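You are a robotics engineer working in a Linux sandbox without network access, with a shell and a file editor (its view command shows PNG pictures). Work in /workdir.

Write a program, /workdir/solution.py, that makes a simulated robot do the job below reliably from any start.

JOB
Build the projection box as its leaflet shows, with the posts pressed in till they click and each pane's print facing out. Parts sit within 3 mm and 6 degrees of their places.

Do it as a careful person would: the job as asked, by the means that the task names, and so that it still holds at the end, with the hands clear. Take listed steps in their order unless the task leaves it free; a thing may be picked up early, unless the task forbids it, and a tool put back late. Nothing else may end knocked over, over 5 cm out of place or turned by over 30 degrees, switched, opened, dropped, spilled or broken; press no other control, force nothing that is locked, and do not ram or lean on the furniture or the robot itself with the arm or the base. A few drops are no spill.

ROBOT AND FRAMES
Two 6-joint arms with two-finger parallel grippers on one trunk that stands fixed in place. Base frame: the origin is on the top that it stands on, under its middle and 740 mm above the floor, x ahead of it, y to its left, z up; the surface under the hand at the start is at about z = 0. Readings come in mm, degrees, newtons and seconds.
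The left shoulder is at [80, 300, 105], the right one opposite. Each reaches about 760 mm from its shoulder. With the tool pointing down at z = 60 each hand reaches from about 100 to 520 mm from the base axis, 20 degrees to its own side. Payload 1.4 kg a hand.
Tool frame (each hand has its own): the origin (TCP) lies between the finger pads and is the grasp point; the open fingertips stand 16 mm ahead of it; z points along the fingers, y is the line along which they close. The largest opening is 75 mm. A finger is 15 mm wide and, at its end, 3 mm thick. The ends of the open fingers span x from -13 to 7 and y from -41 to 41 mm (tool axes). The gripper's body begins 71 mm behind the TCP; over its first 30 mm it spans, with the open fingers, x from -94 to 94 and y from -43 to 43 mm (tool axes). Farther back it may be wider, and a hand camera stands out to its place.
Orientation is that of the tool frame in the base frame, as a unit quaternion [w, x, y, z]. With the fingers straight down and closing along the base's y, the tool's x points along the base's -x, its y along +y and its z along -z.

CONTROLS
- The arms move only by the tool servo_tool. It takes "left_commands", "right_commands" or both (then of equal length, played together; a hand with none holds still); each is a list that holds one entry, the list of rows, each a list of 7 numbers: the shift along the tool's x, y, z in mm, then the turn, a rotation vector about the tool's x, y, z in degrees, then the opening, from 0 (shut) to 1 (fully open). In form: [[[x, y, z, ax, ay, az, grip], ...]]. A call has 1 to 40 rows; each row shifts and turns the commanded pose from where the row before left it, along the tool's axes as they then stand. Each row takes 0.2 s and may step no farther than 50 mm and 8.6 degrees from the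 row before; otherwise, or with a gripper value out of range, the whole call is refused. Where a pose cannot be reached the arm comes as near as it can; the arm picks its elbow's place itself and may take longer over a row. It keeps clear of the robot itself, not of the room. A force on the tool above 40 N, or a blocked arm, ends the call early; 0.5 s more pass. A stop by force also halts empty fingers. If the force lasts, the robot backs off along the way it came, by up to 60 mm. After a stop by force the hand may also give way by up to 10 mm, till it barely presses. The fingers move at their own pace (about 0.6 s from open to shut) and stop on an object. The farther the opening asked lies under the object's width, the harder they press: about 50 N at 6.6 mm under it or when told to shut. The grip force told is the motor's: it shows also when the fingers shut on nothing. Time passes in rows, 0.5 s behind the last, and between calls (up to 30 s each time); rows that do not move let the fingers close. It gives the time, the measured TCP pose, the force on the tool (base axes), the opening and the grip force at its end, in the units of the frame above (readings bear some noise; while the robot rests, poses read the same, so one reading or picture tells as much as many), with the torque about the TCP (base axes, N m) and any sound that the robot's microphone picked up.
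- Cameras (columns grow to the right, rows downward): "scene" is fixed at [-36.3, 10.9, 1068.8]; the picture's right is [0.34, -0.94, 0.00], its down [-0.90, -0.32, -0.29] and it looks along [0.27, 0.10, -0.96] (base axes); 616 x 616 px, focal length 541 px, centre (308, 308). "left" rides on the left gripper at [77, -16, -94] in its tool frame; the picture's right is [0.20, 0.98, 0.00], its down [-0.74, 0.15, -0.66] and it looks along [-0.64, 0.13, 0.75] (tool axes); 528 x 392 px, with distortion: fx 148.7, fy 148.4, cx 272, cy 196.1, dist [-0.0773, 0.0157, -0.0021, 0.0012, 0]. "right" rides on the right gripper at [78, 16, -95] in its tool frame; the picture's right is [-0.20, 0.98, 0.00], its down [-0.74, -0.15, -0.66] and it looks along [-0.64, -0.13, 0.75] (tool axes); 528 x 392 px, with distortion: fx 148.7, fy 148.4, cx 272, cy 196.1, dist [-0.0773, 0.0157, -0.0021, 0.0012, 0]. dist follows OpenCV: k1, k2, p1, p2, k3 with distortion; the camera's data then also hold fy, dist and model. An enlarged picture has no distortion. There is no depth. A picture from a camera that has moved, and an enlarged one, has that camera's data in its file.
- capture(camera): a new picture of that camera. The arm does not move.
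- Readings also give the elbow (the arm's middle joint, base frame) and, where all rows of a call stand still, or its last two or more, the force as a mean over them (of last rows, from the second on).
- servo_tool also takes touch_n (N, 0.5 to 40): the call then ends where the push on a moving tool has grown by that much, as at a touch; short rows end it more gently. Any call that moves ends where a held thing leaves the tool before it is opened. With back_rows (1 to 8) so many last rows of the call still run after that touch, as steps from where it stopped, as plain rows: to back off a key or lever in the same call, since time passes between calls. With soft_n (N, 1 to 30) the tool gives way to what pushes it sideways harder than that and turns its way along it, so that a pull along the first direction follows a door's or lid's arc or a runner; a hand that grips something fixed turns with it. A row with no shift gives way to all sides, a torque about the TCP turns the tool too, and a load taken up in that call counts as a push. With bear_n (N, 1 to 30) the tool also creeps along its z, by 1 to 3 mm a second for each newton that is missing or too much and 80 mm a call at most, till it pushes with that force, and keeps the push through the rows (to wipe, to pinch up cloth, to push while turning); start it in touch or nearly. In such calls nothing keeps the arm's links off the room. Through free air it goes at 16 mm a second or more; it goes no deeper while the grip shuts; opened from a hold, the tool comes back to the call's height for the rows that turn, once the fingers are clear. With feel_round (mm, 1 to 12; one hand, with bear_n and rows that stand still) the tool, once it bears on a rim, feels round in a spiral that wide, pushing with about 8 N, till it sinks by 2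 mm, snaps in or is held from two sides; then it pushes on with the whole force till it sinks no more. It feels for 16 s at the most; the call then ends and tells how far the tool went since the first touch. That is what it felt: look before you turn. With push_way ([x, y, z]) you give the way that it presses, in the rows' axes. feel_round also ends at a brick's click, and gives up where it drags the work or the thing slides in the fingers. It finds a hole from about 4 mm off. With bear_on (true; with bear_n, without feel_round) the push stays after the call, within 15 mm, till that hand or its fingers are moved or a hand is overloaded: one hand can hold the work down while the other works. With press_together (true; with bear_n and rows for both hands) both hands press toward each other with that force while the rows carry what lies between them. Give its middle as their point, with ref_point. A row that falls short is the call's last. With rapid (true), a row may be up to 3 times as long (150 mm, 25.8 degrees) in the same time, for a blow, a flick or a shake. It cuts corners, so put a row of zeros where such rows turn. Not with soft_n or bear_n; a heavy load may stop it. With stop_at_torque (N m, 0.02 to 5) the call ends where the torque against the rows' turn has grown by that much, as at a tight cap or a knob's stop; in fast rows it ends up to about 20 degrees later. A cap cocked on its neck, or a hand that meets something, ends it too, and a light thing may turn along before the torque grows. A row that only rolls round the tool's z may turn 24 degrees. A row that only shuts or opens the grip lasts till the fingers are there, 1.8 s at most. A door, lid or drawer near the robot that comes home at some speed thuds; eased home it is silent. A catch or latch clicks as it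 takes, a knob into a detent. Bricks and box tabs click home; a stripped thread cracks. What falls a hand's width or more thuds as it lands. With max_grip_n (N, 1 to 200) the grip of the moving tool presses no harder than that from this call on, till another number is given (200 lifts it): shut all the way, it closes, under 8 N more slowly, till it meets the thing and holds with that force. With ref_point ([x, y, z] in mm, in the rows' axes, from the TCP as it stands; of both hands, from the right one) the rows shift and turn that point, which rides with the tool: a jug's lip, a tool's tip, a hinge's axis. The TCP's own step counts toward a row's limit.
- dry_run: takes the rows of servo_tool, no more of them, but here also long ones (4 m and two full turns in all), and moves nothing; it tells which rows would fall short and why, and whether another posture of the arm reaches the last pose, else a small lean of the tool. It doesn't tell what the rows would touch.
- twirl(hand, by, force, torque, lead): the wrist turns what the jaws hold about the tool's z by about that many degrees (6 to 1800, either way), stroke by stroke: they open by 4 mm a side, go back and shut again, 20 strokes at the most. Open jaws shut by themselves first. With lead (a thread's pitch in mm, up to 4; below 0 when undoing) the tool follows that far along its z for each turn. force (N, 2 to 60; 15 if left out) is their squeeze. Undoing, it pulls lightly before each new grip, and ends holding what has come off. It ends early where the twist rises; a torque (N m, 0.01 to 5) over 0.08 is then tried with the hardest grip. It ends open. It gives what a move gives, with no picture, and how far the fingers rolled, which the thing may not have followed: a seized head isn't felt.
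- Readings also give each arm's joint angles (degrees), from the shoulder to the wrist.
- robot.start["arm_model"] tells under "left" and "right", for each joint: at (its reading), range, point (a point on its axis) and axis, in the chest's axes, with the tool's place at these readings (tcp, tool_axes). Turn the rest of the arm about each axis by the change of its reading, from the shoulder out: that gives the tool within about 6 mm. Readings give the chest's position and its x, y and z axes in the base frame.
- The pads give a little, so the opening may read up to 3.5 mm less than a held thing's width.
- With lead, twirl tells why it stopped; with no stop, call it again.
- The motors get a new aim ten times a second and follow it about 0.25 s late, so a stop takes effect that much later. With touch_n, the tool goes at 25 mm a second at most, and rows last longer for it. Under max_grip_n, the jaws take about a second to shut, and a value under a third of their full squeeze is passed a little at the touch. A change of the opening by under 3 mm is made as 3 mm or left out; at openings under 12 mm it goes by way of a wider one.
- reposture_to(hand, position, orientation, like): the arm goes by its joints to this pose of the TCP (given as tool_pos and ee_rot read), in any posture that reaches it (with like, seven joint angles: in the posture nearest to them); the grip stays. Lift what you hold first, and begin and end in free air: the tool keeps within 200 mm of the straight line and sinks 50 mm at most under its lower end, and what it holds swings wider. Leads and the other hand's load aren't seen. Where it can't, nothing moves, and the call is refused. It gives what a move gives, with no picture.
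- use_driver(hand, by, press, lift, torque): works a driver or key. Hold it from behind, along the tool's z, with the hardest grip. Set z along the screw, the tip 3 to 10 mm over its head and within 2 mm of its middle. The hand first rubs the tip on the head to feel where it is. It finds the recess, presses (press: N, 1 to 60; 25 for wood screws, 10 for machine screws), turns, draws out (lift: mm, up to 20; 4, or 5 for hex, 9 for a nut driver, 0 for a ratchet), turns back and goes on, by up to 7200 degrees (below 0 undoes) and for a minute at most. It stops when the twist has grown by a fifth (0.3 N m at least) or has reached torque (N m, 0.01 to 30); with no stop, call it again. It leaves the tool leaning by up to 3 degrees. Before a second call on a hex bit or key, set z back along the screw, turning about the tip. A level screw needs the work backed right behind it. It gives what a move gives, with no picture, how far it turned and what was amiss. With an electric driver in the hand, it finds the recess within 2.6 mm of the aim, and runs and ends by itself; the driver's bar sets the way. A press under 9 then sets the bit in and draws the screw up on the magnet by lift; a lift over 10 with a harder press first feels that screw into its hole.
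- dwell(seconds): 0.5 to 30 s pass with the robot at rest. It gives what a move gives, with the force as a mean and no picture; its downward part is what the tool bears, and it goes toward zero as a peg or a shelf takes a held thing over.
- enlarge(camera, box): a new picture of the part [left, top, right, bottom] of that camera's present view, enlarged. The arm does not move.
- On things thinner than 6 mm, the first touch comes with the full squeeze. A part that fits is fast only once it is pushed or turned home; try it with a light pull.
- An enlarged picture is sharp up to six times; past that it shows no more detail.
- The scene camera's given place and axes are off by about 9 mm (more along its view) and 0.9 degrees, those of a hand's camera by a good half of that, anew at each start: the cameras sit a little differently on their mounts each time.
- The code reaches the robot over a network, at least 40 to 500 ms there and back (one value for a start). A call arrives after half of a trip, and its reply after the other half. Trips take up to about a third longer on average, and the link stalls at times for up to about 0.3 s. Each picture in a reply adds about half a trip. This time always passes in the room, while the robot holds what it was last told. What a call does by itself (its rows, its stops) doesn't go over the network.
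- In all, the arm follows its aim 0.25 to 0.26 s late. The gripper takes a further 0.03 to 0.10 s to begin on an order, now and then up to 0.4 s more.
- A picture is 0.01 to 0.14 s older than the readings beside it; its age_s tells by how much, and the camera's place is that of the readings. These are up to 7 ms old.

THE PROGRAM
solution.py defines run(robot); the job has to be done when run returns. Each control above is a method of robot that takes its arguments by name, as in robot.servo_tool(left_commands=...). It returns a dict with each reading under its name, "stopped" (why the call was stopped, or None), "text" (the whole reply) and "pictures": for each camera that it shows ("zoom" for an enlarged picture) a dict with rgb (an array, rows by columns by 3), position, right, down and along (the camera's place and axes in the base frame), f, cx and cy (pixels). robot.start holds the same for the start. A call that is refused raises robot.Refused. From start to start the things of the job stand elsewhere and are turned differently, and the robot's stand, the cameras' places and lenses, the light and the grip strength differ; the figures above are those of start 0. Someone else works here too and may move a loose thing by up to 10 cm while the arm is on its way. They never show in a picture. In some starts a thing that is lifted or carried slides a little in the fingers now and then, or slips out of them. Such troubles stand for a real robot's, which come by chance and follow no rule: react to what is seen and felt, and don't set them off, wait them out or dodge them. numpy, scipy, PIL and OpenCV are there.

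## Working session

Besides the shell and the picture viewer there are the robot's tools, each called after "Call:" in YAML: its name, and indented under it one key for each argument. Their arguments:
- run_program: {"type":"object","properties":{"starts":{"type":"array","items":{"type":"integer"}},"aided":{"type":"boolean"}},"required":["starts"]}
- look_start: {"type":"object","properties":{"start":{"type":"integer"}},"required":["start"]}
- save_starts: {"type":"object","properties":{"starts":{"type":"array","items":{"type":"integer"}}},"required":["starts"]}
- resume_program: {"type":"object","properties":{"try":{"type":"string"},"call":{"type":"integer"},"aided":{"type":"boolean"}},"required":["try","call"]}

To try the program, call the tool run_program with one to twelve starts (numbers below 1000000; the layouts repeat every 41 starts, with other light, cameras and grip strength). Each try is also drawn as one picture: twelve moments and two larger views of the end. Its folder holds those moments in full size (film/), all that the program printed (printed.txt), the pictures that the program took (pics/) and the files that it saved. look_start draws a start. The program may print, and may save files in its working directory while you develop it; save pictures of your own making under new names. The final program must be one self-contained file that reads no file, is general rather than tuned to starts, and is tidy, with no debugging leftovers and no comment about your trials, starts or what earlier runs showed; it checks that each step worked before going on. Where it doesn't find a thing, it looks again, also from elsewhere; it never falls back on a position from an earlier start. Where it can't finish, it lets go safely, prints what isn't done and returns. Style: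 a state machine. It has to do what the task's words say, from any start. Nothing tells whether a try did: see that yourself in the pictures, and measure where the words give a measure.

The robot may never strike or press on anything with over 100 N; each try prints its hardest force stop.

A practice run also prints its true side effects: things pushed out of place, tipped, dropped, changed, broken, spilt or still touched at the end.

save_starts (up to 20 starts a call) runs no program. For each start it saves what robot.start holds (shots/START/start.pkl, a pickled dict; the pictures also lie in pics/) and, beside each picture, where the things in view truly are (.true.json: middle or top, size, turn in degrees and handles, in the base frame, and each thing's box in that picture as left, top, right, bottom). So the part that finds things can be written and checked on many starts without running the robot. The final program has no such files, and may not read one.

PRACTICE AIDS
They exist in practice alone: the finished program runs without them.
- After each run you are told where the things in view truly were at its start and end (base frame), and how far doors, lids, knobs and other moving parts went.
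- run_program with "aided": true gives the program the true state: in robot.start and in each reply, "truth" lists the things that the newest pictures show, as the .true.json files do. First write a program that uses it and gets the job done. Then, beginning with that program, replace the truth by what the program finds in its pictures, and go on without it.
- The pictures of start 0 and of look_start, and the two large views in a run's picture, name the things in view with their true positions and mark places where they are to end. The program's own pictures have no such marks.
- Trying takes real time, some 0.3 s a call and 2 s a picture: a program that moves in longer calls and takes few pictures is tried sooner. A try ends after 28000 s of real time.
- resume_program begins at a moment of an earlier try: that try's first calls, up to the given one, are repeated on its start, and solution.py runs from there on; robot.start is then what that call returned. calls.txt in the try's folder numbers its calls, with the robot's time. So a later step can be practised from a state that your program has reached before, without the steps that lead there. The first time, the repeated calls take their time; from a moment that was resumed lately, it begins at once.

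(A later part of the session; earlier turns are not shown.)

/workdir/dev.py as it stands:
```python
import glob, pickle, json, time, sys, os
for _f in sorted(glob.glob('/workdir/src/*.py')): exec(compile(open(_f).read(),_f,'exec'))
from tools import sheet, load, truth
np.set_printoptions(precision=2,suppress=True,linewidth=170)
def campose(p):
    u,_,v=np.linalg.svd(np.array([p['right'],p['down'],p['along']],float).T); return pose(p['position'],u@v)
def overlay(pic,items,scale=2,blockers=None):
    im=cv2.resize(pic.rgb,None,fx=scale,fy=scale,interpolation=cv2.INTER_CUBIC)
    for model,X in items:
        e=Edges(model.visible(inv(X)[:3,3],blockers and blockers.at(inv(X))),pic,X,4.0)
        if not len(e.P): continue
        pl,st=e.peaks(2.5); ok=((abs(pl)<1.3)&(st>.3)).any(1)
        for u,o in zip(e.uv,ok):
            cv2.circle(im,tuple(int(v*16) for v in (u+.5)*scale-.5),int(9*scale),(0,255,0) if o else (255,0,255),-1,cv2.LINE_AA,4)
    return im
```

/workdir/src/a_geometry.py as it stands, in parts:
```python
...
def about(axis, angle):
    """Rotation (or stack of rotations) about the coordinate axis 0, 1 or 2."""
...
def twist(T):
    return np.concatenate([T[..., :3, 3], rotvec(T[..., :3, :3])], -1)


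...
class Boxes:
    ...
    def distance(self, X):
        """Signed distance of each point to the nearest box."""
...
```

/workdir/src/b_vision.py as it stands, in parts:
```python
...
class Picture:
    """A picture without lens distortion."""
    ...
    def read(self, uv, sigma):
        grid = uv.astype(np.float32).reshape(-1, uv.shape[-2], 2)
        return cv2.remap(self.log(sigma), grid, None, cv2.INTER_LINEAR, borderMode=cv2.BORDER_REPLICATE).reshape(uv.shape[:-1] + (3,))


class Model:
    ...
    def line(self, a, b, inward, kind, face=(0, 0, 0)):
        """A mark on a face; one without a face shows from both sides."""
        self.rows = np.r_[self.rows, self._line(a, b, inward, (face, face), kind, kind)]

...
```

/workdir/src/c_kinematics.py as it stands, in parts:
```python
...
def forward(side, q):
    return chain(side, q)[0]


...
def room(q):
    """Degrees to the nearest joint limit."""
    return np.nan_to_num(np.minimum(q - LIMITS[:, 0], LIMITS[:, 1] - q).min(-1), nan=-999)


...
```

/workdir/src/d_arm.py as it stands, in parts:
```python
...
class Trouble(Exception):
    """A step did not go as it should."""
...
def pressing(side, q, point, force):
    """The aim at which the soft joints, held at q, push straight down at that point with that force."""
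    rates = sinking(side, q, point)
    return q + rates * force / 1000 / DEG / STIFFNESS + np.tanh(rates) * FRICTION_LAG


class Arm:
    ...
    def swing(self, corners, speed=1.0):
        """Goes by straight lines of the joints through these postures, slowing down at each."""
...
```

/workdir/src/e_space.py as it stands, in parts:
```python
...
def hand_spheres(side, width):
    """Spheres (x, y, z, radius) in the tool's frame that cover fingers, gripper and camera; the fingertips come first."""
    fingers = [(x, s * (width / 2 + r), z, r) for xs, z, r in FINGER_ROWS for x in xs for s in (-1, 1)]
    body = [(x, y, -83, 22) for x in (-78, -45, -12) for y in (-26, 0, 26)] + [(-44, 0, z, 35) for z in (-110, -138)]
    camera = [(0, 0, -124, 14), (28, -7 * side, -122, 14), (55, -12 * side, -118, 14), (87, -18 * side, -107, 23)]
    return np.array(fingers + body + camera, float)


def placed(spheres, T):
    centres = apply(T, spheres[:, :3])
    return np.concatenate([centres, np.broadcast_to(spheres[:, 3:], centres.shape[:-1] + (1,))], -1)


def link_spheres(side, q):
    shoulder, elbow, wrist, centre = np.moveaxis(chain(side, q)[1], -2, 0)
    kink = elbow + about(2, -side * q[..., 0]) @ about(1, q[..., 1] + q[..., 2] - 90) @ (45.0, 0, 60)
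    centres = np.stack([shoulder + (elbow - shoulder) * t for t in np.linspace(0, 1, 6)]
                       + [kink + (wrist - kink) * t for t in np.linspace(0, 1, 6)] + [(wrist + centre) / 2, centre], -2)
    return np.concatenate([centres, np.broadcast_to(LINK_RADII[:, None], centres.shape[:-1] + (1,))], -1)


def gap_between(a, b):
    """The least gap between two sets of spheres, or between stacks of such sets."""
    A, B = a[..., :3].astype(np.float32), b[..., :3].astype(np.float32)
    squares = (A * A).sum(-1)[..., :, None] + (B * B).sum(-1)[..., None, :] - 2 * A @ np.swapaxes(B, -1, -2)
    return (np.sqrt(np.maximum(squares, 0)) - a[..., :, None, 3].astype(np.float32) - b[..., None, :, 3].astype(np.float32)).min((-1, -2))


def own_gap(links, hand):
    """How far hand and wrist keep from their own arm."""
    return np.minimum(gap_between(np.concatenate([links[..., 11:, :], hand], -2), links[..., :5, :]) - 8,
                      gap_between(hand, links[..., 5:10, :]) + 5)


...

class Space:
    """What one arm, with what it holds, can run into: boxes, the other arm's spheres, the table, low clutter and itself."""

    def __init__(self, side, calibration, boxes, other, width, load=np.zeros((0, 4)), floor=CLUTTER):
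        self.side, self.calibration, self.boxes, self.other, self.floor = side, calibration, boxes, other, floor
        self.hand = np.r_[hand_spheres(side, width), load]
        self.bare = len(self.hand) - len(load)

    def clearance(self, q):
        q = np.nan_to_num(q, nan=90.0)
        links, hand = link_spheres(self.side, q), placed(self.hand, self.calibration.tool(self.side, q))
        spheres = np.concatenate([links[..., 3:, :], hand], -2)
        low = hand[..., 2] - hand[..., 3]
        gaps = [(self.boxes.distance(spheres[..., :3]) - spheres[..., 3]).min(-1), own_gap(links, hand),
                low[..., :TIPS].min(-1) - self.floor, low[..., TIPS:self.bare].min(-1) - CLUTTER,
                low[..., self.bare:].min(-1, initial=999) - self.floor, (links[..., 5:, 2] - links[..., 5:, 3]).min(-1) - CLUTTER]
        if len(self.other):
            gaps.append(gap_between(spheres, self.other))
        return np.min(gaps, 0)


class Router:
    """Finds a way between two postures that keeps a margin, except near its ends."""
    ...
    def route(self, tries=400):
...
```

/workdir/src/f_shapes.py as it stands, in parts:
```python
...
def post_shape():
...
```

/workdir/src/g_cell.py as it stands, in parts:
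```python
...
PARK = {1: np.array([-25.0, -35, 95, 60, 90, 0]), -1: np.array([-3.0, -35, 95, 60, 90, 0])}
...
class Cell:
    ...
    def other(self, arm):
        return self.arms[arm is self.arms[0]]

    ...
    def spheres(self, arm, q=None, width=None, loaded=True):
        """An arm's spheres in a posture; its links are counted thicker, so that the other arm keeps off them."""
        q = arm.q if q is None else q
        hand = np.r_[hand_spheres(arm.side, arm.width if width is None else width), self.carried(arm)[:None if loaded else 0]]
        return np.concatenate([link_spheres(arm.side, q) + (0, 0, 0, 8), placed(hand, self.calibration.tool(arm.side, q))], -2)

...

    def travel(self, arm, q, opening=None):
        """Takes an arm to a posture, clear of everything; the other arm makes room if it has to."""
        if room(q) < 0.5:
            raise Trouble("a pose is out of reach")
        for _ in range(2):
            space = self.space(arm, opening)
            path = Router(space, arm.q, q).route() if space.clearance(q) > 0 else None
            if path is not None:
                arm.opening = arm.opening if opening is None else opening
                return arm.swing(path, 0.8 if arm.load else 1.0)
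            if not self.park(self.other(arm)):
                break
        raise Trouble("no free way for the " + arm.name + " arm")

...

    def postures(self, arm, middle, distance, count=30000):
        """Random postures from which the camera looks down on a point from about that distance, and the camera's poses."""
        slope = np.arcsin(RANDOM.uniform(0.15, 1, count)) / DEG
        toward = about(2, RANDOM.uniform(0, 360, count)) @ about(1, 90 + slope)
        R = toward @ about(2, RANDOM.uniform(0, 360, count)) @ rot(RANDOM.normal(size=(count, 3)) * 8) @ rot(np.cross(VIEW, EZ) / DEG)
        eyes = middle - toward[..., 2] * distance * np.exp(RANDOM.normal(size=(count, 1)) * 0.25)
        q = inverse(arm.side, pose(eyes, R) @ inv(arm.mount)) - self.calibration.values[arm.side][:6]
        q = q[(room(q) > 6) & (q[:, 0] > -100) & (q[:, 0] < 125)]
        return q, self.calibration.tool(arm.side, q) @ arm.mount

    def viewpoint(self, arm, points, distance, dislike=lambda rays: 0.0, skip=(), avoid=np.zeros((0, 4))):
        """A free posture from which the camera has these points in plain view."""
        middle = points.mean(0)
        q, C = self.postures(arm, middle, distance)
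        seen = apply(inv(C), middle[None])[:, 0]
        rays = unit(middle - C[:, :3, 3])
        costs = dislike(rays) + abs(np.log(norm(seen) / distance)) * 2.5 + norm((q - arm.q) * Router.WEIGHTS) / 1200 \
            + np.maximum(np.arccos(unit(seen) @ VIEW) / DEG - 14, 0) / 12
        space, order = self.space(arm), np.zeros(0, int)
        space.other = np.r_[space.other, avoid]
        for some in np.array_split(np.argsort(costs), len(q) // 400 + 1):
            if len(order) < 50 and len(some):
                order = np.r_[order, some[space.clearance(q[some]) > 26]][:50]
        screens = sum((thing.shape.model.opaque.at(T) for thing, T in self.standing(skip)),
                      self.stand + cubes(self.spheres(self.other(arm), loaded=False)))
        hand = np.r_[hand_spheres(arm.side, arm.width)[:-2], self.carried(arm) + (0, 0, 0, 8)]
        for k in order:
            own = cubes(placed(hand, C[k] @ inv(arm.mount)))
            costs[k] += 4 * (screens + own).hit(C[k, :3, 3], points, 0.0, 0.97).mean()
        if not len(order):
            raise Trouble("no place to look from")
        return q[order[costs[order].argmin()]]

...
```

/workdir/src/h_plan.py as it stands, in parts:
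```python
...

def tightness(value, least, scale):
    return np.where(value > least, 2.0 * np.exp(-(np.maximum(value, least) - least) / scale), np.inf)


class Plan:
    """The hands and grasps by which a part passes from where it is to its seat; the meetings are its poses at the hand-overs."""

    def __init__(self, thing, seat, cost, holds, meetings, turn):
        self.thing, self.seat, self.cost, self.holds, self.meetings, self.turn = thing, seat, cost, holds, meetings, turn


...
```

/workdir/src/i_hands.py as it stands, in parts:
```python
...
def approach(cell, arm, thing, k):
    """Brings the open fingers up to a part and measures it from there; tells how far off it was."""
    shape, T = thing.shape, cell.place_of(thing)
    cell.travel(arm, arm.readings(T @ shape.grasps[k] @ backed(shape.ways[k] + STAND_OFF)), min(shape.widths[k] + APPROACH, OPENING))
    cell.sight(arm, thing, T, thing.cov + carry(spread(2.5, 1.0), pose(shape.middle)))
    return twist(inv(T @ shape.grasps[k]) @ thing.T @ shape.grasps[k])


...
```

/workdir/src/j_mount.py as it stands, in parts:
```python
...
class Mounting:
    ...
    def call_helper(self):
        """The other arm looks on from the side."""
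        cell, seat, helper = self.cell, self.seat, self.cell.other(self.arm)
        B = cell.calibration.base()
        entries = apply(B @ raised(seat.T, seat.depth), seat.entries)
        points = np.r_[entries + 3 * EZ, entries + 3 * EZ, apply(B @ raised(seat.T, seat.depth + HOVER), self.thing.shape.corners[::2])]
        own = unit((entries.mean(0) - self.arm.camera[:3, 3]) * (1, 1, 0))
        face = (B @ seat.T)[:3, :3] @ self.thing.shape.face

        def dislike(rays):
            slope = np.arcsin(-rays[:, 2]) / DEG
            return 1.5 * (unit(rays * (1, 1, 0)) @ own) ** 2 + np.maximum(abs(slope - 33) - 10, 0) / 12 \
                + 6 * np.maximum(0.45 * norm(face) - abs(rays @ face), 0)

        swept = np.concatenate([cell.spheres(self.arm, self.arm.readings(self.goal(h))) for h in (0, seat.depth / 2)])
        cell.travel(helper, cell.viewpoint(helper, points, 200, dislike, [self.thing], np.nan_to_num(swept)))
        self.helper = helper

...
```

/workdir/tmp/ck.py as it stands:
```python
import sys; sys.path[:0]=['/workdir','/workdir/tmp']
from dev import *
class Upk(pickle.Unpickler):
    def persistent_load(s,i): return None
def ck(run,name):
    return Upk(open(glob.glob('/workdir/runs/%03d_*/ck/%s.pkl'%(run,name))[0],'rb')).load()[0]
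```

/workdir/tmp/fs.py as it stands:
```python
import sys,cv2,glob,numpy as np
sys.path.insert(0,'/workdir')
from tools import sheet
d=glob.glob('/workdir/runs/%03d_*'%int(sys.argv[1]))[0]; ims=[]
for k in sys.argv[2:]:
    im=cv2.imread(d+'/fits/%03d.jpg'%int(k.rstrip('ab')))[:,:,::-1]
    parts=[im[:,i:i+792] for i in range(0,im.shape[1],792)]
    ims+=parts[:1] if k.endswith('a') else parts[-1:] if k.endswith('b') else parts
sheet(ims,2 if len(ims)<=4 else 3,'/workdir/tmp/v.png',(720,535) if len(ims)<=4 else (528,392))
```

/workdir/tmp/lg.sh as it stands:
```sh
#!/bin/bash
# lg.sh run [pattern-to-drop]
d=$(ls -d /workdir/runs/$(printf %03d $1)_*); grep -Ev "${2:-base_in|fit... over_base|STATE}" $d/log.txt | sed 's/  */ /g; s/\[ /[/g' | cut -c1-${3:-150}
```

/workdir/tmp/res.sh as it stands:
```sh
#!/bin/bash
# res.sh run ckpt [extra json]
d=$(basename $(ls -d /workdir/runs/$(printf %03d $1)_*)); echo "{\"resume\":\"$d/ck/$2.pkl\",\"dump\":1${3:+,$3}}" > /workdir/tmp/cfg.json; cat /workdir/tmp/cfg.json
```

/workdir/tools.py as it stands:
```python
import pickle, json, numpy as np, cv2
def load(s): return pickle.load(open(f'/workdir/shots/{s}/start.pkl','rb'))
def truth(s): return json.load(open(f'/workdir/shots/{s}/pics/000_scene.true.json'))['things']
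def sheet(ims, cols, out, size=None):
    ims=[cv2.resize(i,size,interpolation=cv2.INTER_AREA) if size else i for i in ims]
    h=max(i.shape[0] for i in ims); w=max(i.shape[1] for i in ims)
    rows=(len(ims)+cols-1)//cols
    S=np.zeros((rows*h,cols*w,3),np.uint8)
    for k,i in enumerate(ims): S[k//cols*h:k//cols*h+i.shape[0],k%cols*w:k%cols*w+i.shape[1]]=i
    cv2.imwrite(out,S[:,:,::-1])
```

View /workdir/runs/032_start2/film.png

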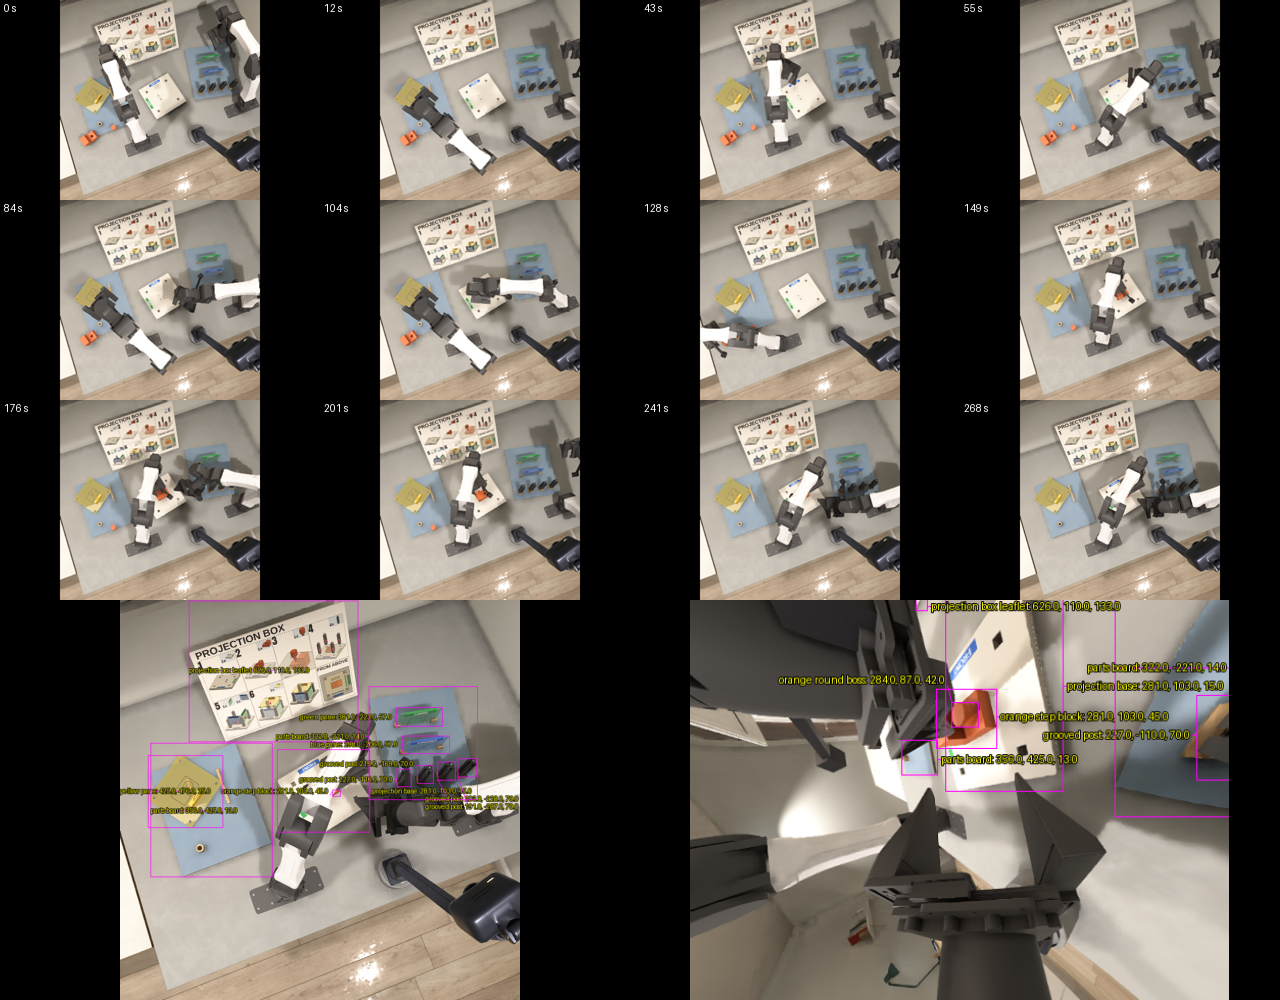

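```bash
cd /workdir; python3 - <<'E'
p='/workdir/src/g_cell.py'; s=open(p).read()
a=s.index("    def travel(self"); b=s.index("    def postures(self")
s=s[:a]+'''    def go(self, arm, q, opening=None, efforts=((25, 500),)):
        """Takes an arm to a posture, clear of everything; tells whether there was a way."""
        space = self.space(arm, opening)
        for margin, tries in efforts if space.clearance(q) > 0 else ():
            path = Router(space, arm.q, q, margin).route(tries)
            if path is not None:
                arm.opening = arm.opening if opening is None else opening
                arm.swing(path, (0.8 if arm.load else 1.0) * min(margin / 22, 1))
                return True
        return False

    def travel(self, arm, q, opening=None, other_stays=False):
        """Takes an arm to a posture; the other arm makes room if it has to and may."""
        if room(q) < 0.5:
            raise Trouble("a pose is out of reach")
        if self.go(arm, q, opening):
            return
        if not other_stays:
            self.park(self.other(arm))
        if not self.go(arm, q, opening, EFFORTS):
            raise Trouble("no free way for the " + arm.name + " arm")

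    def parked(self, arm):
        return abs(arm.q - PARK[arm.side]).max() < 4

    def park(self, arm):
        """Takes an arm out of the way; if the other one bars its way, that goes first."""
        for one, efforts in ((arm, EFFORTS[:2]), (self.other(arm), EFFORTS), (arm, EFFORTS)):
            if not (self.parked(arm) or self.parked(one)):
                self.go(one, PARK[one.side], None, efforts)

'''+s[b:]
s=s.replace("VIEW = ","EFFORTS = (25, 700), (17, 1200), (11, 2000)\nVIEW = ")
s=s.replace('''                order = np.r_[order, some[space.clearance(q[some]) > 26]][:50]
''','''                costs[some] += tightness(space.clearance(q[some]), 26, 14)
                order = np.r_[order, some[np.isfinite(costs[some])]]
        order = order[np.argsort(costs[order])[:60]]
''').replace("if len(order) < 50 and len(some):","if len(order) < 250 and len(some):")
open(p,'w').write(s)
p='/workdir/src/h_plan.py'; s=open(p).read()
t=s[s.index("def tightness"):s.index("class Plan:")]
s=s.replace(t,""); open(p,'w').write(s)
p='/workdir/src/e_space.py'; s=open(p).read()
s=s.replace("class Space:",t+"class Space:"); open(p,'w').write(s)
p='/workdir/src/j_mount.py'; s=open(p).read()
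s=s.replace("np.nan_to_num(swept)))","np.nan_to_num(swept)), other_stays=True)"); open(p,'w').write(s)
p='/workdir/src/i_hands.py'; s=open(p).read()
s=s.replace("min(shape.widths[k] + APPROACH, OPENING))\n    cell.sight","min(shape.widths[k] + APPROACH, OPENING),\n                cell.other(arm).load is thing)\n    cell.sight"); open(p,'w').write(s)
E
tmp/res.sh 32 105_pick
```

```text
{"resume":"032_start2/ck/105_pick.pkl","dump":1}
```

Call:
resume_program:
  try: "032_start2"
  call: 105
  aided: true

```text
start 2: the program ran to its end; ended at 536 s after 126 calls; force stops 0; side effects: views post2 is still touched; picture: runs/033_start2/film.png
truly, at the start (base frame, mm): projection base middle [281.0, 103.0, 15.0], turned 101.0 degrees; orange step block middle [197.0, 561.0, 35.0], turned 108.0 degrees; orange round boss middle [203.0, 419.0, 28.0], turned -135.0 degrees; blue pane middle [298.0, -206.0, 57.0], turned -101.0 degrees; green pane middle [381.0, -223.0, 57.0], turned -101.0 degrees; yellow pane middle [425.0, 476.0, 25.0], turned 126.0 degrees; grooved post middle [227.0, -110.0, 70.0], turned -101.0 degrees; grooved post middle [215.0, -169.0, 70.0], turned -101.0 degrees; grooved post middle [203.0, -228.0, 70.0], turned -101.0 degrees; grooved post middle [191.0, -287.0, 70.0], turned -101.0 degrees; parts board middle [322.0, -221.0, 14.0], turned -101.0 degrees; parts board middle [356.0, 425.0, 13.0], turned -90.0 degrees; projection box leaflet middle [626.0, 110.0, 133.0], turned -90.0 degrees
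truly, at the end (base frame, mm): projection base middle [279.0, 104.0, 15.0], turned 101.0 degrees; orange step block middle [279.0, 104.0, 45.0], turned 100.0 degrees; orange round boss middle [281.0, 81.0, 55.0], turned 65.0 degrees; blue pane middle [297.0, -206.0, 57.0], turned -102.0 degrees; green pane middle [380.0, -223.0, 57.0], turned -102.0 degrees; yellow pane middle [425.0, 476.0, 25.0], turned 126.0 degrees; grooved post middle [355.0, 52.0, 68.0], turned -79.0 degrees; grooved post middle [331.0, 180.0, 68.0], turned 11.0 degrees; grooved post middle [228.0, 28.0, 68.0], turned -78.0 degrees; parts board middle [321.0, -221.0, 14.0], turned -102.0 degrees; projection box leaflet middle [626.0, 110.0, 133.0], turned -90.0 degrees; parts board middle [356.0, 425.0, 13.0], turned -90.0 degrees
np.linspace(self.aim, aim, 4)[1:], [aim, aim]])
    ~~~~~~~~~~^^^^^^^^^^^^^^^^^^^^^^^^^^^^^^^^^^^^^^^^^^^^^^^^^^^^^^
  File "/workdir/src/d_arm.py", line 97, in drive
    raise Trouble(reason)
dev.Trouble: stopped in row 3 (left hand): the arm was blocked; the commanded pose is now the measured one
```

```bash
cd /workdir; head -3 runs/032_start2/calls.txt; tail -2 runs/032_start2/calls.txt; tmp/lg.sh 33 "base_in|fit... over_base|STATE|None$"
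```

```text
1 2.7 s servo_tool
2 6.0 s servo_tool
3 8.3 s servo_tool
104 265.0 s servo_tool
105 267.6 s servo_tool
109 286.9 fit001 sight l post share 0.70 n 271 moved [-2.3 17.7 -4.9 0.2 -2.3 2.2] d 234 0.7s
118 300.4 fingers left 0.0 19.1 [0. -0. -0.]
120 303.7 fit002 in_hand l post share 0.83 n 222 moved [-3.5 0.2 4.7 0.3 2.1 -0. ] d 169 0.6s
120 303.7 plan post ([('l', 40)], 0.4)
122 308.9 fit004 in_hand l post share 0.84 n 126 moved [-0.4 -0.2 0.6 -0. -0.9 0.1] d 168 0.2s
122 308.9 arrive gaps [1.7 2.4 28.1] rot [0.8 -0. -0. ] F [2. -0. -0.] w 19.1
124 320.5 hover gaps [2.3 0. 18. ] rot [0.1 -0.3 0.2] F [0. -0. 0.] w 19.1
126 320.5 over_base left [2.1 -0. 17.8] [2.1 0.3 -179.6] sig [0.9 0.3 0.9 0.3 0.6 0.8]
128 320.5 over_base right [2.5 1.6 18.3] [2.5 2.4 -179.8] sig [0.3 1.9 0.8 1. 0.3 1.2]
128 320.5 gauge gaps [2.7 0.2 17.9] rot [0.3 -1.5 0.2] F [0. -0. 0.] w 19.1
131 330.7 align True gaps [-1. -1.4 18.5] rot [0.1 -0.9 0.2] F [-1. 1. -0.] w 19.1
131 330.7 align landing [[0.1, -0.4]]
133 330.7 over_base left [-1.8 -0.8 18.7] [1. 0.2 -179.5] sig [0.9 0.3 0.9 0.3 0.6 0.7]
135 330.7 over_base right [-1.5 0.5 19. ] [1.3 2. -179.6] sig [0.3 1.9 0.8 1. 0.3 1.2]
135 330.7 gauge gaps [-1.4 -0.7 18.7] rot [0.2 -0.8 0.3] F [-1. 1. -0.] w 19.1
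135 330.7 align True gaps [-1.4 -0.7 18.7] rot [0.2 -0.8 0.3] F [-1. 1. -0.] w 19.1
135 330.7 align landing [[-0.2, 0.4]]
136 337.8 peck True gaps [0. 0.4 6. ] rot [1.4 -2.2 0.3] F [-3. 2. -0.] w 19.1
137 339.1 lower gaps [-0.6 0.6 1.3] rot [-0.2 -0.4 0.1] F [3. -2. 3.] w 19.1
138 340.9 press left 8 [365.3 58.4 6.3] [1. 0. 9.] False
139 342.6 text ['heard: snap']
139 342.6 press left 16 [362.1 59.8 3.3] [2. 2. 19.] False
140 344.3 press left 24 [358.5 61.9 -2.2] [3. -0. 26.] False
141 346.1 press left 32 [357.3 62.2 -3.3] [2. 0. 34.] False
142 347.8 press False gaps [-0.2 0.5 0.3] rot [-0. -0.1 0.3] F [-0. 0. 5.] w 19.1
144 347.8 over_base left [-3.6 -0.8 1.8] [-7.7 -0.8 -178.9] sig [0.8 0.3 1. 0.3 0.5 1.1]
146 347.8 over_base right [0. 0.3 0.5] [0.2 -0.1 -179.7] sig [0.3 1.9 0.9 1.2 0.3 1.3]
147 355.0 fingers left 34.0 34.2 [-0. 1. 0.]
148 358.5 plan post ([('l', 40)], 0.4)
151 369.4 fit017 sight l post share 0.75 n 277 moved [-3.6 21.2 -0.8 0.1 -1.3 4.4] d 237 0.6s
158 381.1 fingers left 0.0 19.3 [-1. 3. 0.]
160 384.3 fit018 in_hand l post share 0.77 n 226 moved [-4.4 0. -9.4 -0. 2.5 -0.2] d 177 0.4s
160 384.3 plan post ([('l', 40)], 0.4)
163 396.2 fit020 in_hand l post share 0.79 n 138 moved [-1.8 -0.6 -3.1 -0.3 0.2 -0.1] d 179 0.4s
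163 396.2 arrive gaps [-0.1 6.8 28.6] rot [0.9 -0.1 -0.3] F [0. -2. 0.] w 19.3
165 406.6 hover gaps [0.1 4.2 19.5] rot [0.5 -0.1 -0.3] F [-1. 0. 0.] w 19.3
167 406.6 over_base left [0.9 1.7 19. ] [-0.2 -0.7 -90.3] sig [0.9 0.3 1.1 0.3 0.6 1.1]
169 406.6 over_base right [2. -0.1 18.5] [-1.1 -1.3 -91.3] sig [0.3 1.5 0.9 0.8 0.3 0.3]
169 406.6 gauge gaps [1.1 -0. 18.7] rot [-1.5 -0.4 -1.1] F [-1. 0. 0.] w 19.3
173 419.4 align True gaps [-1.7 -0.9 17.4] rot [-1.7 0.2 0.5] F [-1. 1. -1.] w 19.3
173 419.4 align landing [[-0.4, 0.3]]
175 419.4 over_base left [-0.8 -1. 18.7] [-1.8 -1.8 -88.1] sig [0.9 0.3 1.1 0.3 0.5 0.8]
177 419.4 over_base right [-0.7 -1.5 18. ] [-1.5 -1.3 -87.9] sig [0.3 1.5 0.9 0.8 0.3 0.3]
177 419.4 gauge gaps [-0.7 -1.9 18.1] rot [-1.9 0. 2.1] F [-1. 1. -1.] w 19.3
180 431.0 align True gaps [-1. -1.5 18. ] rot [-1.9 0.1 2. ] F [0. 0. -0.] w 19.3
180 431.0 align landing [[0.3, -0.2]]
181 432.8 peck True gaps [-0.1 -0.1 8. ] rot [-0.5 -1.3 2. ] F [-1. 2. 2.] w 19.3
182 434.3 lower gaps [0.6 -0.7 0.8] rot [-0.4 -0.5 -0. ] F [2. -2. 3.] w 19.3
183 436.0 press left 8 [336.7 184.7 6. ] [-0. 1. 9.] False
184 437.8 text ['heard: snap']
184 437.8 press left 16 [334. 183.9 3.5] [2. 2. 18.] False
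185 439.4 press left 24 [329.8 184.7 -1.3] [0. 2. 23.] False
186 441.2 press left 32 [329.3 184.4 -2.3] [-0. 3. 34.] False
187 442.7 press False gaps [0.7 -0.8 -0.2] rot [-0.4 -0.2 0.3] F [-1. 2. 4.] w 19.3
189 442.7 over_base left [-0. -0.1 0.4] [0.1 -0.1 -90. ] sig [0.9 0.3 1.1 0.3 0.5 0.8]
191 442.7 over_base right [1. -0.7 -0.5] [-0. -0.2 -92.1] sig [0.3 1.5 1. 0.9 0.3 0.3]
192 451.7 fingers left 34.0 34.2 [1. 1. 1.]
193 455.2 plan post ([('l', 24)], 3.6)
196 470.1 fit033 sight l post share 0.56 n 235 moved [7.5 17.6 -6.3 -0.3 0.5 1.5] d 189 0.9s
204 482.8 fingers left 0.0 18.9 [0. 1. -0.]
206 485.9 fit034 in_hand l post share 0.89 n 262 moved [-13.7 1.2 4.7 0.8 -0.2 -1.1] d 114 0.3s
206 485.9 plan post ([('l', 24)], 3.0)
208 491.9 fit036 in_hand l post share 0.89 n 218 moved [-1.1 -0.5 0.3 -0.4 1. 0.6] d 113 0.3s
208 491.9 arrive gaps [1.6 3.1 32.3] rot [0.8 -1.4 0.4] F [0. -1. 0.] w 18.9
210 501.8 hover gaps [2.5 3.3 13.4] rot [0.6 -1.2 0.4] F [1. -1. -1.] w 18.9
212 501.8 over_base left [2.2 3.3 12.8] [0.5 0.9 -179.8] sig [0.9 0.2 0.4 0.3 0.7 0.4]
214 501.8 over_base right [2.2 3.2 12.4] [-0.3 -0.5 179.8] sig [1. 1.5 1. 0.9 0.6 0.5]
214 501.8 gauge gaps [2. 3.5 12.6] rot [0.5 -0.1 0.1] F [1. -1. -1.] w 18.9
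215 510.5 align True gaps [-1.9 -0.9 18.8] rot [-1.6 1.1 -0.5] F [1. 2. -1.] w 18.9
215 510.5 align landing [[-0.1, 0.1]]
217 510.5 over_base left [0.7 -1.9 19. ] [0.2 2. 179.4] sig [0.8 0.2 0.4 0.3 0.5 0.4]
219 510.5 over_base right [-0.9 -2.3 18.3] [1.4 3. 179.5] sig [1. 1.5 1. 0.9 0.6 0.5]
219 510.5 gauge gaps [-1.1 -2.4 18.4] rot [-1.5 0.9 -0.6] F [1. 2. -1.] w 18.9
223 523.6 align True gaps [-1.1 -0.4 17.2] rot [-1.2 0.8 -1.1] F [1. 0. 0.] w 18.9
223 523.6 align landing [[0.3, 0.4]]
224 525.3 peck False gaps [-0.1 0.3 10.3] rot [-0.5 -0.3 -1. ] F [-2. 5. 6.] w 18.9
225 527.1 press left 3.0 [239.9 33.6 8.3] [0. 1. 6.] False
225 527.1 coax True gaps [4.6 0.6 2.3] rot [-0.2 -1.6 -0.6] F [0. 1. 6.] w 18.9
226 528.4 lower gaps [1.1 -0.5 0.5] rot [-0.2 -0.2 0.3] F [-1. 6. 7.] w 18.9
227 530.1 press left 8 [239.7 30.6 4.3] [1. 1. 11.] False
228 531.9 press left 16 [234. 33.2 -3.2] [1. 2. 19.] False
229 533.6 text ['heard: snap']
229 533.6 press left 24 [230.7 33.5 -5.6] [-1. 4. 28.] False
230 535.2 text ["left hand out of reach, approached as far as the arm can: row 2 (row 2: the arm would meet the robot's body; short by 11.0 mm and 2.0
231 536.1 Traceback (most recent call last):
 File "/workdir/devrun.py", line 85, in run
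 try: state=job.step(state) if hasattr(job,'step') and not CFG.get('raw') else getattr(job,state)()
 ~~~~~~~~~~~~~~~~~~^^
 File "/workdir/src/m_job.py", line 96, in press
 self.mounting.press()
 ~~~~~~~~~~~~~~~~~~~^^
 File "/workdir/devrun.py", line 36, in new
 r=old(self,*a,**k); log(' '+name,*say(self,r,*a)); return r
 File "/workdir/src/j_mount.py", line 145, in press
 self.arm.press(self.tip(), force)
 ~~~~~~~~~~~~~~^^^^^^^^^^^^^^^^^^^
 File "/workdir/devrun.py", line 36, in new
 r=old(self,*a,**k); log(' '+name,*say(self,r,*a)); return r
 File "/workdir/src/d_arm.py", line 171, in press
 self.drive(np.r_[np.linspace(self.aim, aim, 4)[1:], [aim, aim]])
 ~~~~~~~~~~^^^^^^^^^^^^^^^^^^^^^^^^^^^^^^^^^^^^^^^^^^^^^^^^^^^^^^
 File "/workdir/src/d_arm.py", line 97, in drive
 raise Trouble(reason)
dev.Trouble: stopped in row 3 (left hand): the arm was blocked; the commanded pose is now the measured one
```

```bash
cd /workdir; python3 tmp/fs.py 33 1 17 33 34 18 48a; grep -E "fit0(3[5-9]|4)" runs/033_start2/log.txt | cut -c1-140
```

```text
208  491.9   fit035 base_in l  share 0.69 n 400 moved [-1.   0.  -0.1 -0.2 -0.1  0.1] d 132 1.6s
208  491.9   fit036 in_hand l post share 0.89 n 218 moved [-1.1 -0.5  0.3 -0.4  1.   0.6] d 113 0.3s
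212  501.8   fit037 base_in l  share 0.71 n 537 moved [-0.7 -0.1  0.5 -0.1  0.2  0. ] d 120 2.4s
212  501.8   fit038 over_base l post share 0.78 n 344 moved [ 0.1 -0.1 -0.7  0.  -0.8 -0.2] d 114 0.4s
214  501.8   fit039 base_in r  share 0.94 n 692 moved [-1.  -1.1  0.6 -0.5  0.5  0. ] d 350 1.8s
214  501.8   fit040 over_base r post share 0.63 n 338 moved [ 0.1  0.  -1.   0.3 -1.  -0.6] d 254 0.5s
217  510.5   fit041 base_in l  share 0.69 n 530 moved [-1.7  1.7  0.8 -0.1 -0.   0.2] d 118 2.6s
217  510.5   fit042 over_base l post share 0.80 n 310 moved [-2.4  1.3  0.3 -0.3  1.  -0.1] d 113 0.4s
219  510.5   fit043 base_in r  share 0.92 n 729 moved [-0.7 -0.8  1.1 -0.5  0.5  0. ] d 350 1.7s
219  510.5   fit044 over_base r post share 0.65 n 316 moved [-0.7  1.7 -0.5  0.4  0.2  0. ] d 254 0.5s[ WARN:0@0.058] global loadsave.cpp:275 findDecoder imread_('/workdir/runs/033_start2/fits/048.jpg'): can't open/read file: check file path/integrity
Traceback (most recent call last):
  File "/workdir/tmp/fs.py", line 6, in <module>
    im=cv2.imread(d+'/fits/%03d.jpg'%int(k.rstrip('ab')))[:,:,::-1]
       ~~~~~~~~~~~~~~~~~~~~~~~~~~~~~~~~~~~~~~~~~~~~~~~~~~^^^^^^^^^^
TypeError: 'NoneType' object is not subscriptable
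```

View /workdir/tmp/v.png

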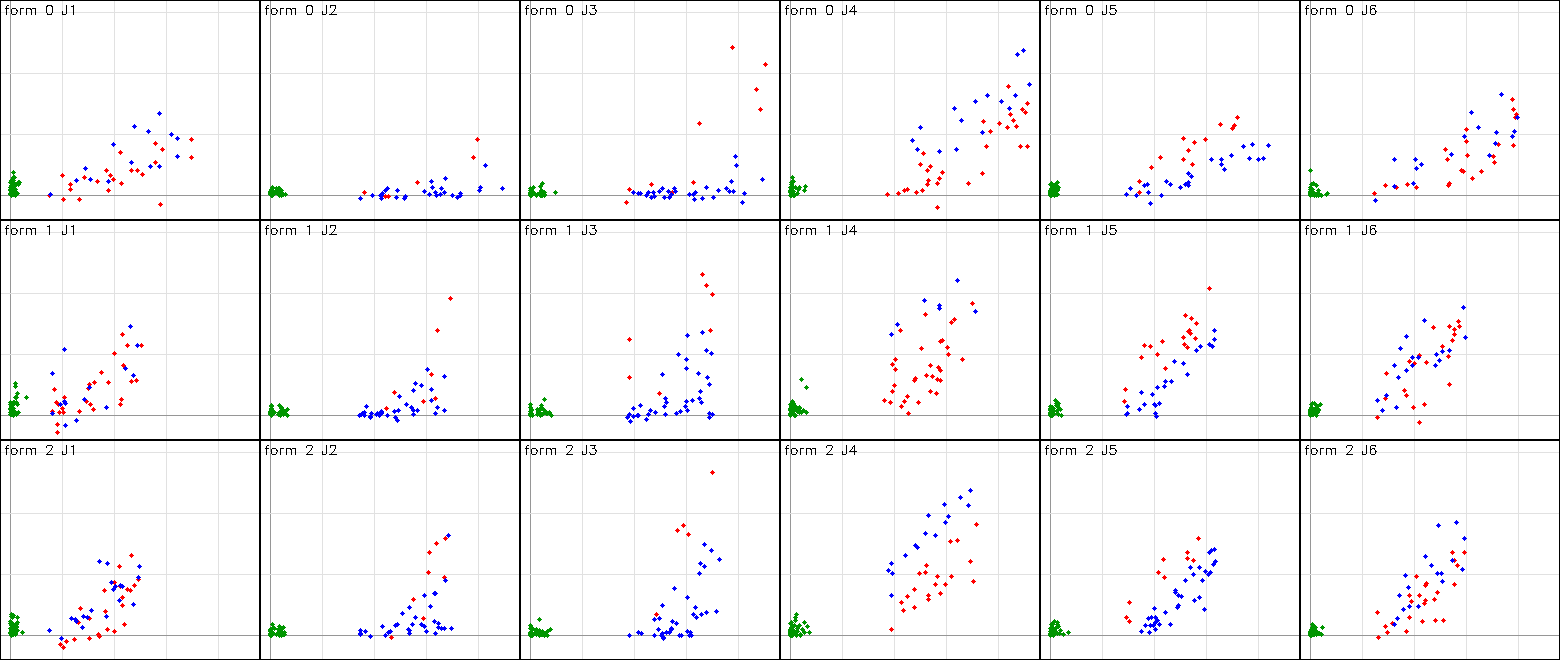

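```bash
cd /workdir; python3 tmp/fs.py 33 1 17 33 34 36 44a && echo ok
```

```text
ok
```

View /workdir/tmp/v.png

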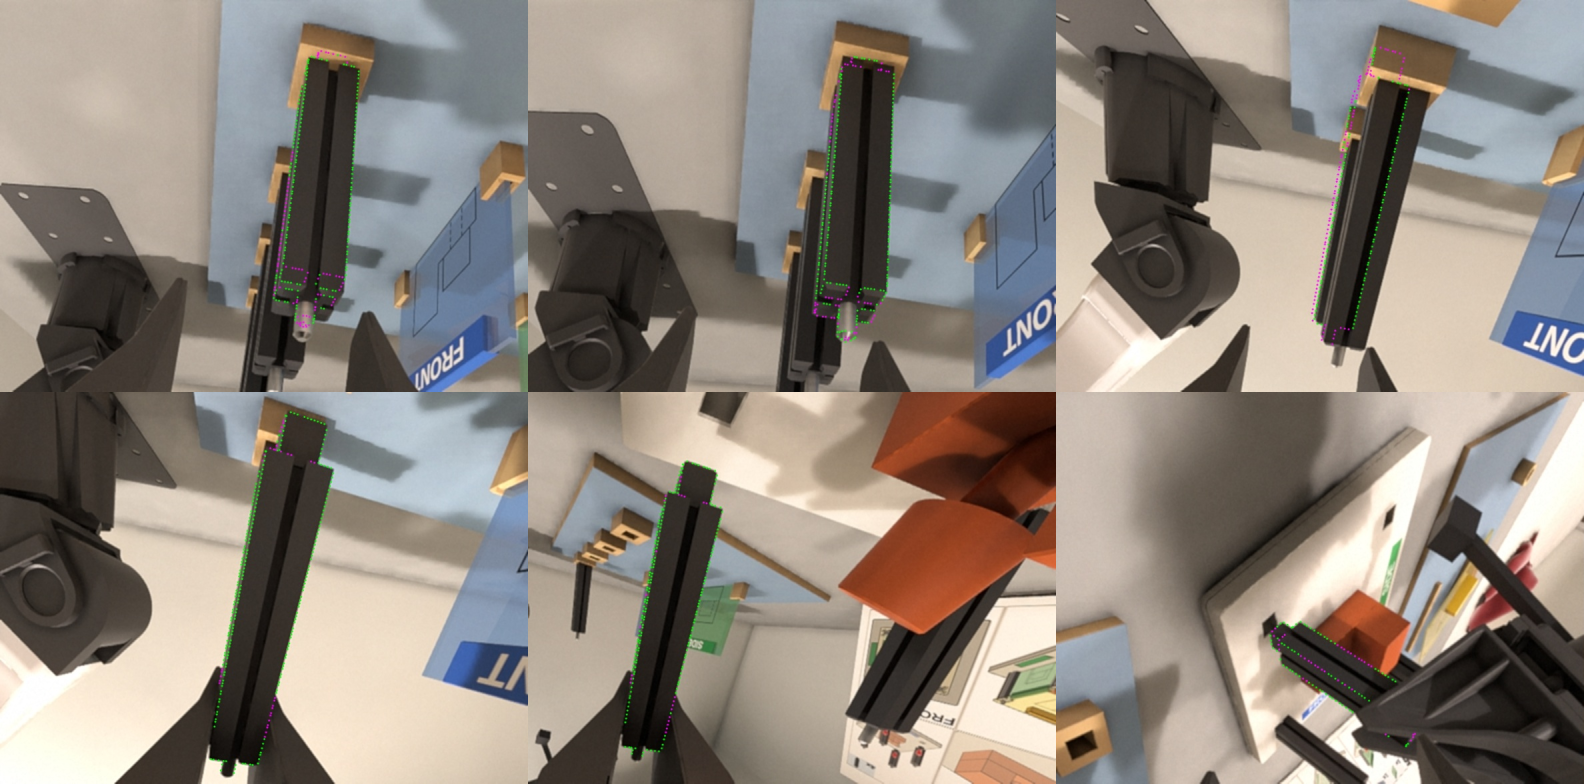

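```bash
cd /workdir; python3 tmp/fs.py 33 3 7a 15a 31a && echo ok
```

```text
ok
```

View /workdir/tmp/v.png

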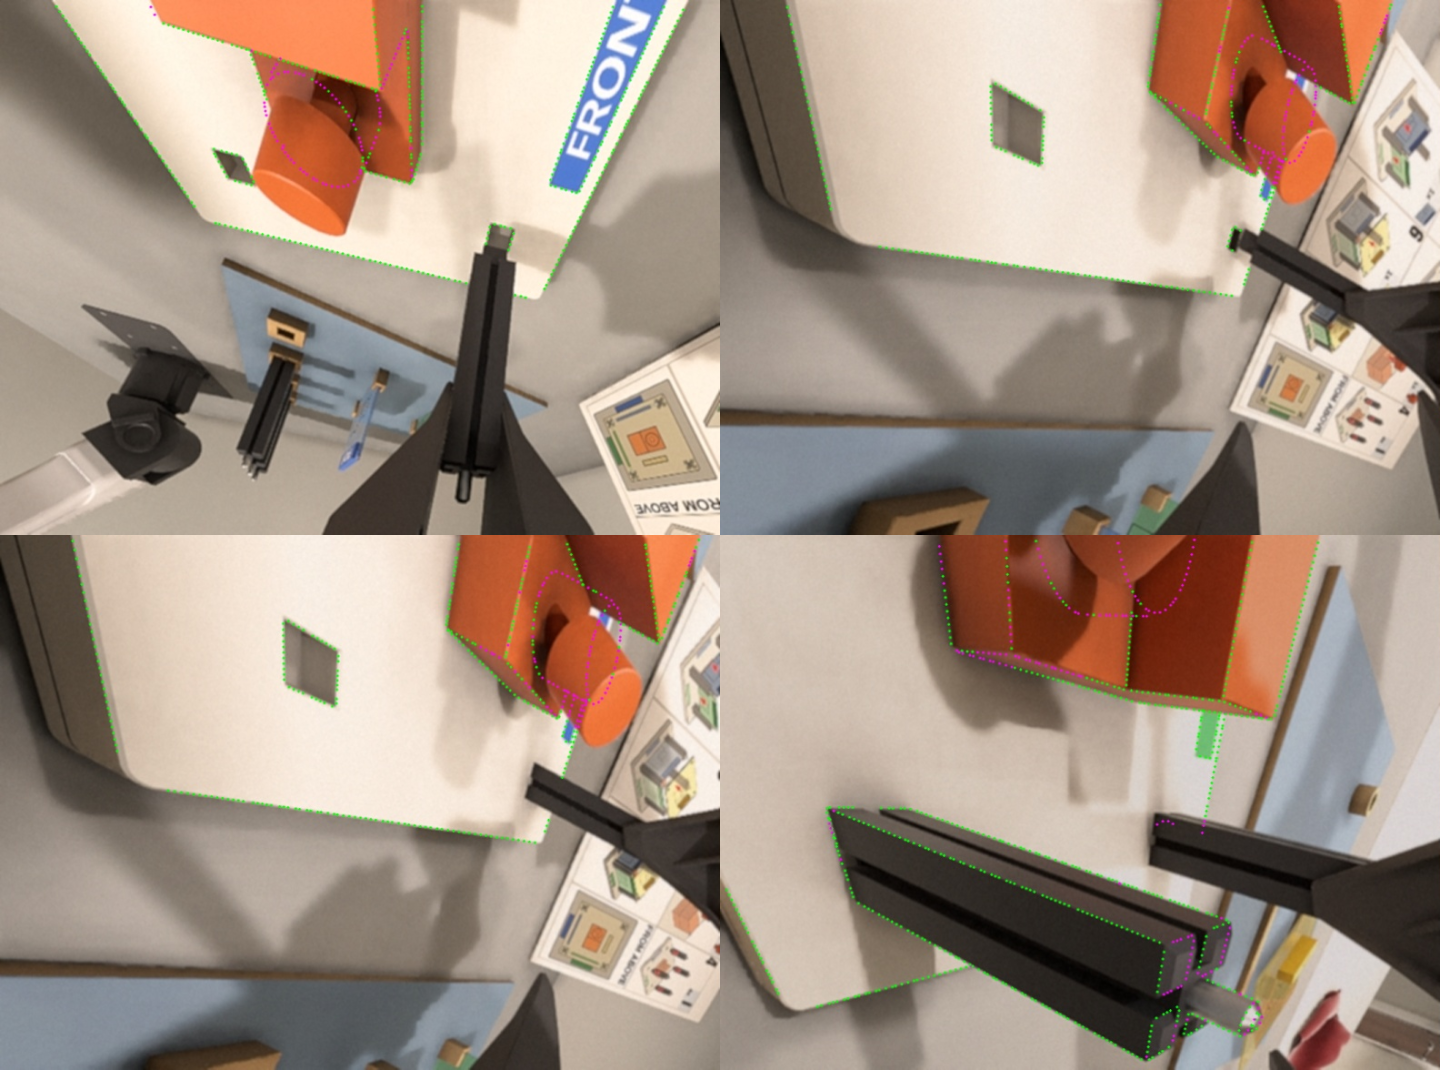

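```bash
cd /workdir; grep "out of reach" runs/033_start2/log.txt | cut -c1-600; ls runs/033_start2/ck | tr '\n' ' '; python3 - <<'E'
import sys; sys.path[:0]=['/workdir/tmp']
from ck import *
job=ck(33,'226_press'); m=job.mounting; a=m.arm; cell=job.cell
for F in (0,16,24,28,32):
    aim=pressing(1,a.q,m.tip(),F); T=forward(1,aim); hand=placed(hand_spheres(1,19),T); L=link_spheres(1,aim)
    print(F,aim,T[:3,3],'own',own_gap(L,hand).round(),'stand',(cell.stand.distance(hand[:,:3])-hand[:,3]).min().round(),'other',gap_between(np.r_[hand,L],cell.spheres(cell.arms[1])).round(),'low',(hand[:,2]-hand[:,3]).min().round(), 'cam',hand[-1,:3])
E
cat > tmp/refit.py <<'E'
import sys; sys.path[:0]=['/workdir','/workdir/tmp']
from dev import *
def dump(run,k):
    model,ps,priors,cov,bl,kw,X=pickle.load(open(glob.glob('/workdir/runs/%03d_*/fits/%03d.pkl'%(run,k))[0],'rb')); P=[]
    for f,c,rgb in ps:
        p=Picture(dict(f=f[0],fy=f[1],cx=c[0]+.5,cy=c[1]+.5,rgb=rgb)); P.append(p)
    return model,P,priors,cov,bl,kw,X
E
python3 - <<'E'
import sys; sys.path[:0]=['/workdir/tmp']
from refit import *
def variant(kind):
    m=post_shape().model
    if kind is not None:
      for a in (0,90,180,270):
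        R=about(2,a)
        for s in (-1,1): m.line(R@(10,1.9*s,1),R@(10,1.9*s,97),R@(0,-s,0),kind,R@EX)
    return m
for k in (1,2,17,18,33,34,36,6,8,14,16,30,32,38,40):
    model,P,priors,cov,bl,kw,X=dump(33,k); line='%2d'%k
    for kind in (None,DARK,CREASE):
        f=fit(variant(kind),P,priors,cov,bl,**kw); line+='  %.2f %s'%(f.share,twist(inv(X)@f.X).round(1))
    print(line.replace('  ',' ').replace('  ',' '))
E
```

```text
230  535.2    text ["left hand out of reach, approached as far as the arm can: row 2 (row 2: the arm would meet the robot's body; short by 11.0 mm and 2.0 degrees)", 'stops so far: 1', 'stopped in row 3 (left hand): the arm was blocked; the commanded pose is now the measured one']
105_pick.pkl 120_carry.pkl 123_align.pkl 135_insert.pkl 137_press.pkl 146_release.pkl 148_choose.pkl 148_pick.pkl 160_carry.pkl 164_align.pkl 180_insert.pkl 182_press.pkl 191_release.pkl 193_choose.pkl 193_pick.pkl 206_carry.pkl 209_align.pkl 223_insert.pkl 226_press.pkl 0 [ 47.77 -21.25 156.34 -19.58  64.13 -16.62] [235.4   15.67  83.19] own 59.0 stand 75.0 other 45.0 low 20.0 cam [193.06 142.01  43.33]
16 [ 47.77 -17.69 161.04  -2.1   65.75 -15.16] [182.03  79.58 -10.46] own 41.0 stand -1.0 other 90.0 low -27.0 cam [131.59 207.8    8.4 ]
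24 [ 47.77 -15.91 163.39   6.64  66.57 -14.42] [147.8  119.85 -41.82] own 33.0 stand -29.0 other 130.0 low -60.0 cam [100.21 241.37   6.26]
28 [ 47.77 -15.02 164.56  11.01  66.97 -14.05] [129.49 141.3  -53.05] own 25.0 stand -32.0 other 149.0 low -72.0 cam [ 85.01 257.6    8.91]
32 [ 47.77 -14.13 165.74  15.39  67.38 -13.69] [110.69 163.3  -61.18] own 15.0 stand -37.0 other 168.0 low -81.0 cam [ 70.37 273.2   13.91]
 1 0.72 [ 0. 0. -0. -0. 0. 0.1] 0.73 [-3.2 -0.6 4.7 -0.3 2.4 -0.7] 0.82 [-3.2 -0.5 4.7 -0.3 2.4 -0.5]
 2 0.84 [-0. -0. 0. 0. -0. -0.] 0.89 [-0. 0. 0.1 0. -0.1 -0.1] 0.90 [ 0. 0. -0. 0. 0. -0.1]
17 0.78 [-2.4 -0.6 -1. -0.5 2. -0.3] 0.79 [-3.1 -1. 0.3 -0.3 1.4 -2.6] 0.88 [-2.5 -0.5 -0.8 -0.4 2. -0.2]
18 0.77 [-0. 0. -0. 0. 0. 0.] 0.82 [ 0.1 0. -0. -0. -0. 0. ] 0.83 [ 0.1 0. -0.1 -0. 0.1 0.2]
33 0.73 [-20.3 2.5 8.5 0.3 -0.6 -10. ] 0.70 [-19.7 2.5 5.4 0.3 -0.6 -9.8] 0.86 [-13.6 5.7 6.1 0.1 0.2 2. ]
34 0.89 [-0. -0. 0. -0. -0. 0.] 0.82 [-0.2 -0.1 0.1 -0. 0.1 -0.3] 0.92 [-1.1 -0.3 -0.8 0. -0.2 -0.4]
36 0.89 [ 0. 0. -0. 0. -0. -0.] 0.82 [-0.1 -0. 0. 0. 0.1 -0.2] 0.91 [-0. -0. 0. 0. 0. -0.4]
 6 0.84 [-0. 0. 0. -0. 0. 0.] 0.89 [-0.1 -0. 0.1 -0. -0. -0.1] 0.89 [-0. -0. 0. -0. -0.1 -0.1]
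 8 0.93 [0. 0. 0. 0. 0. 0.] 0.95 [ 0. -0. 0. 0. -0. -0.] 0.95 [ 0. -0. 0. 0. -0. -0.]
14 0.77 [-3.3 -0.5 -1.7 -0.6 4.9 -0.9] 0.84 [-3.3 -0.5 -1.7 -0.6 4.9 -0.9] 0.85 [-3.2 -0.5 -1.7 -0.6 4.9 -0.9]
16 0.83 [-0. 0. -0. 0. 0. 0.] 0.89 [-0. 0. -0. 0. 0. -0.] 0.89 [-0. 0. -0. 0. 0. -0.]
30 0.81 [ 0. 0. -0. 0. 0. 0.] 0.87 [-0. -0. 0. -0. -0. 0.] 0.88 [ 0. -0. -0. -0. -0. 0.]
32 0.84 [-0. -0. 0. -0. 0. -0.] 0.83 [-0.4 -0.8 0.6 0.1 -0. 2. ] 0.84 [-0.4 -0.8 0.6 0.2 -0. 2. ]
38 0.80 [ 0. -0. 0. 0. -0. -0.1] 0.76 [-0. -0. 0. 0. -0. -0.3] 0.82 [-0. -0. 0. 0. -0. -0.1]
40 0.63 [0. 0. 0. 0. 0. 0.] 0.81 [ 0.1 -0.1 0.1 0. 0. -0.1] 0.81 [ 0.1 -0.1 0.1 0. 0. -0.1]
```

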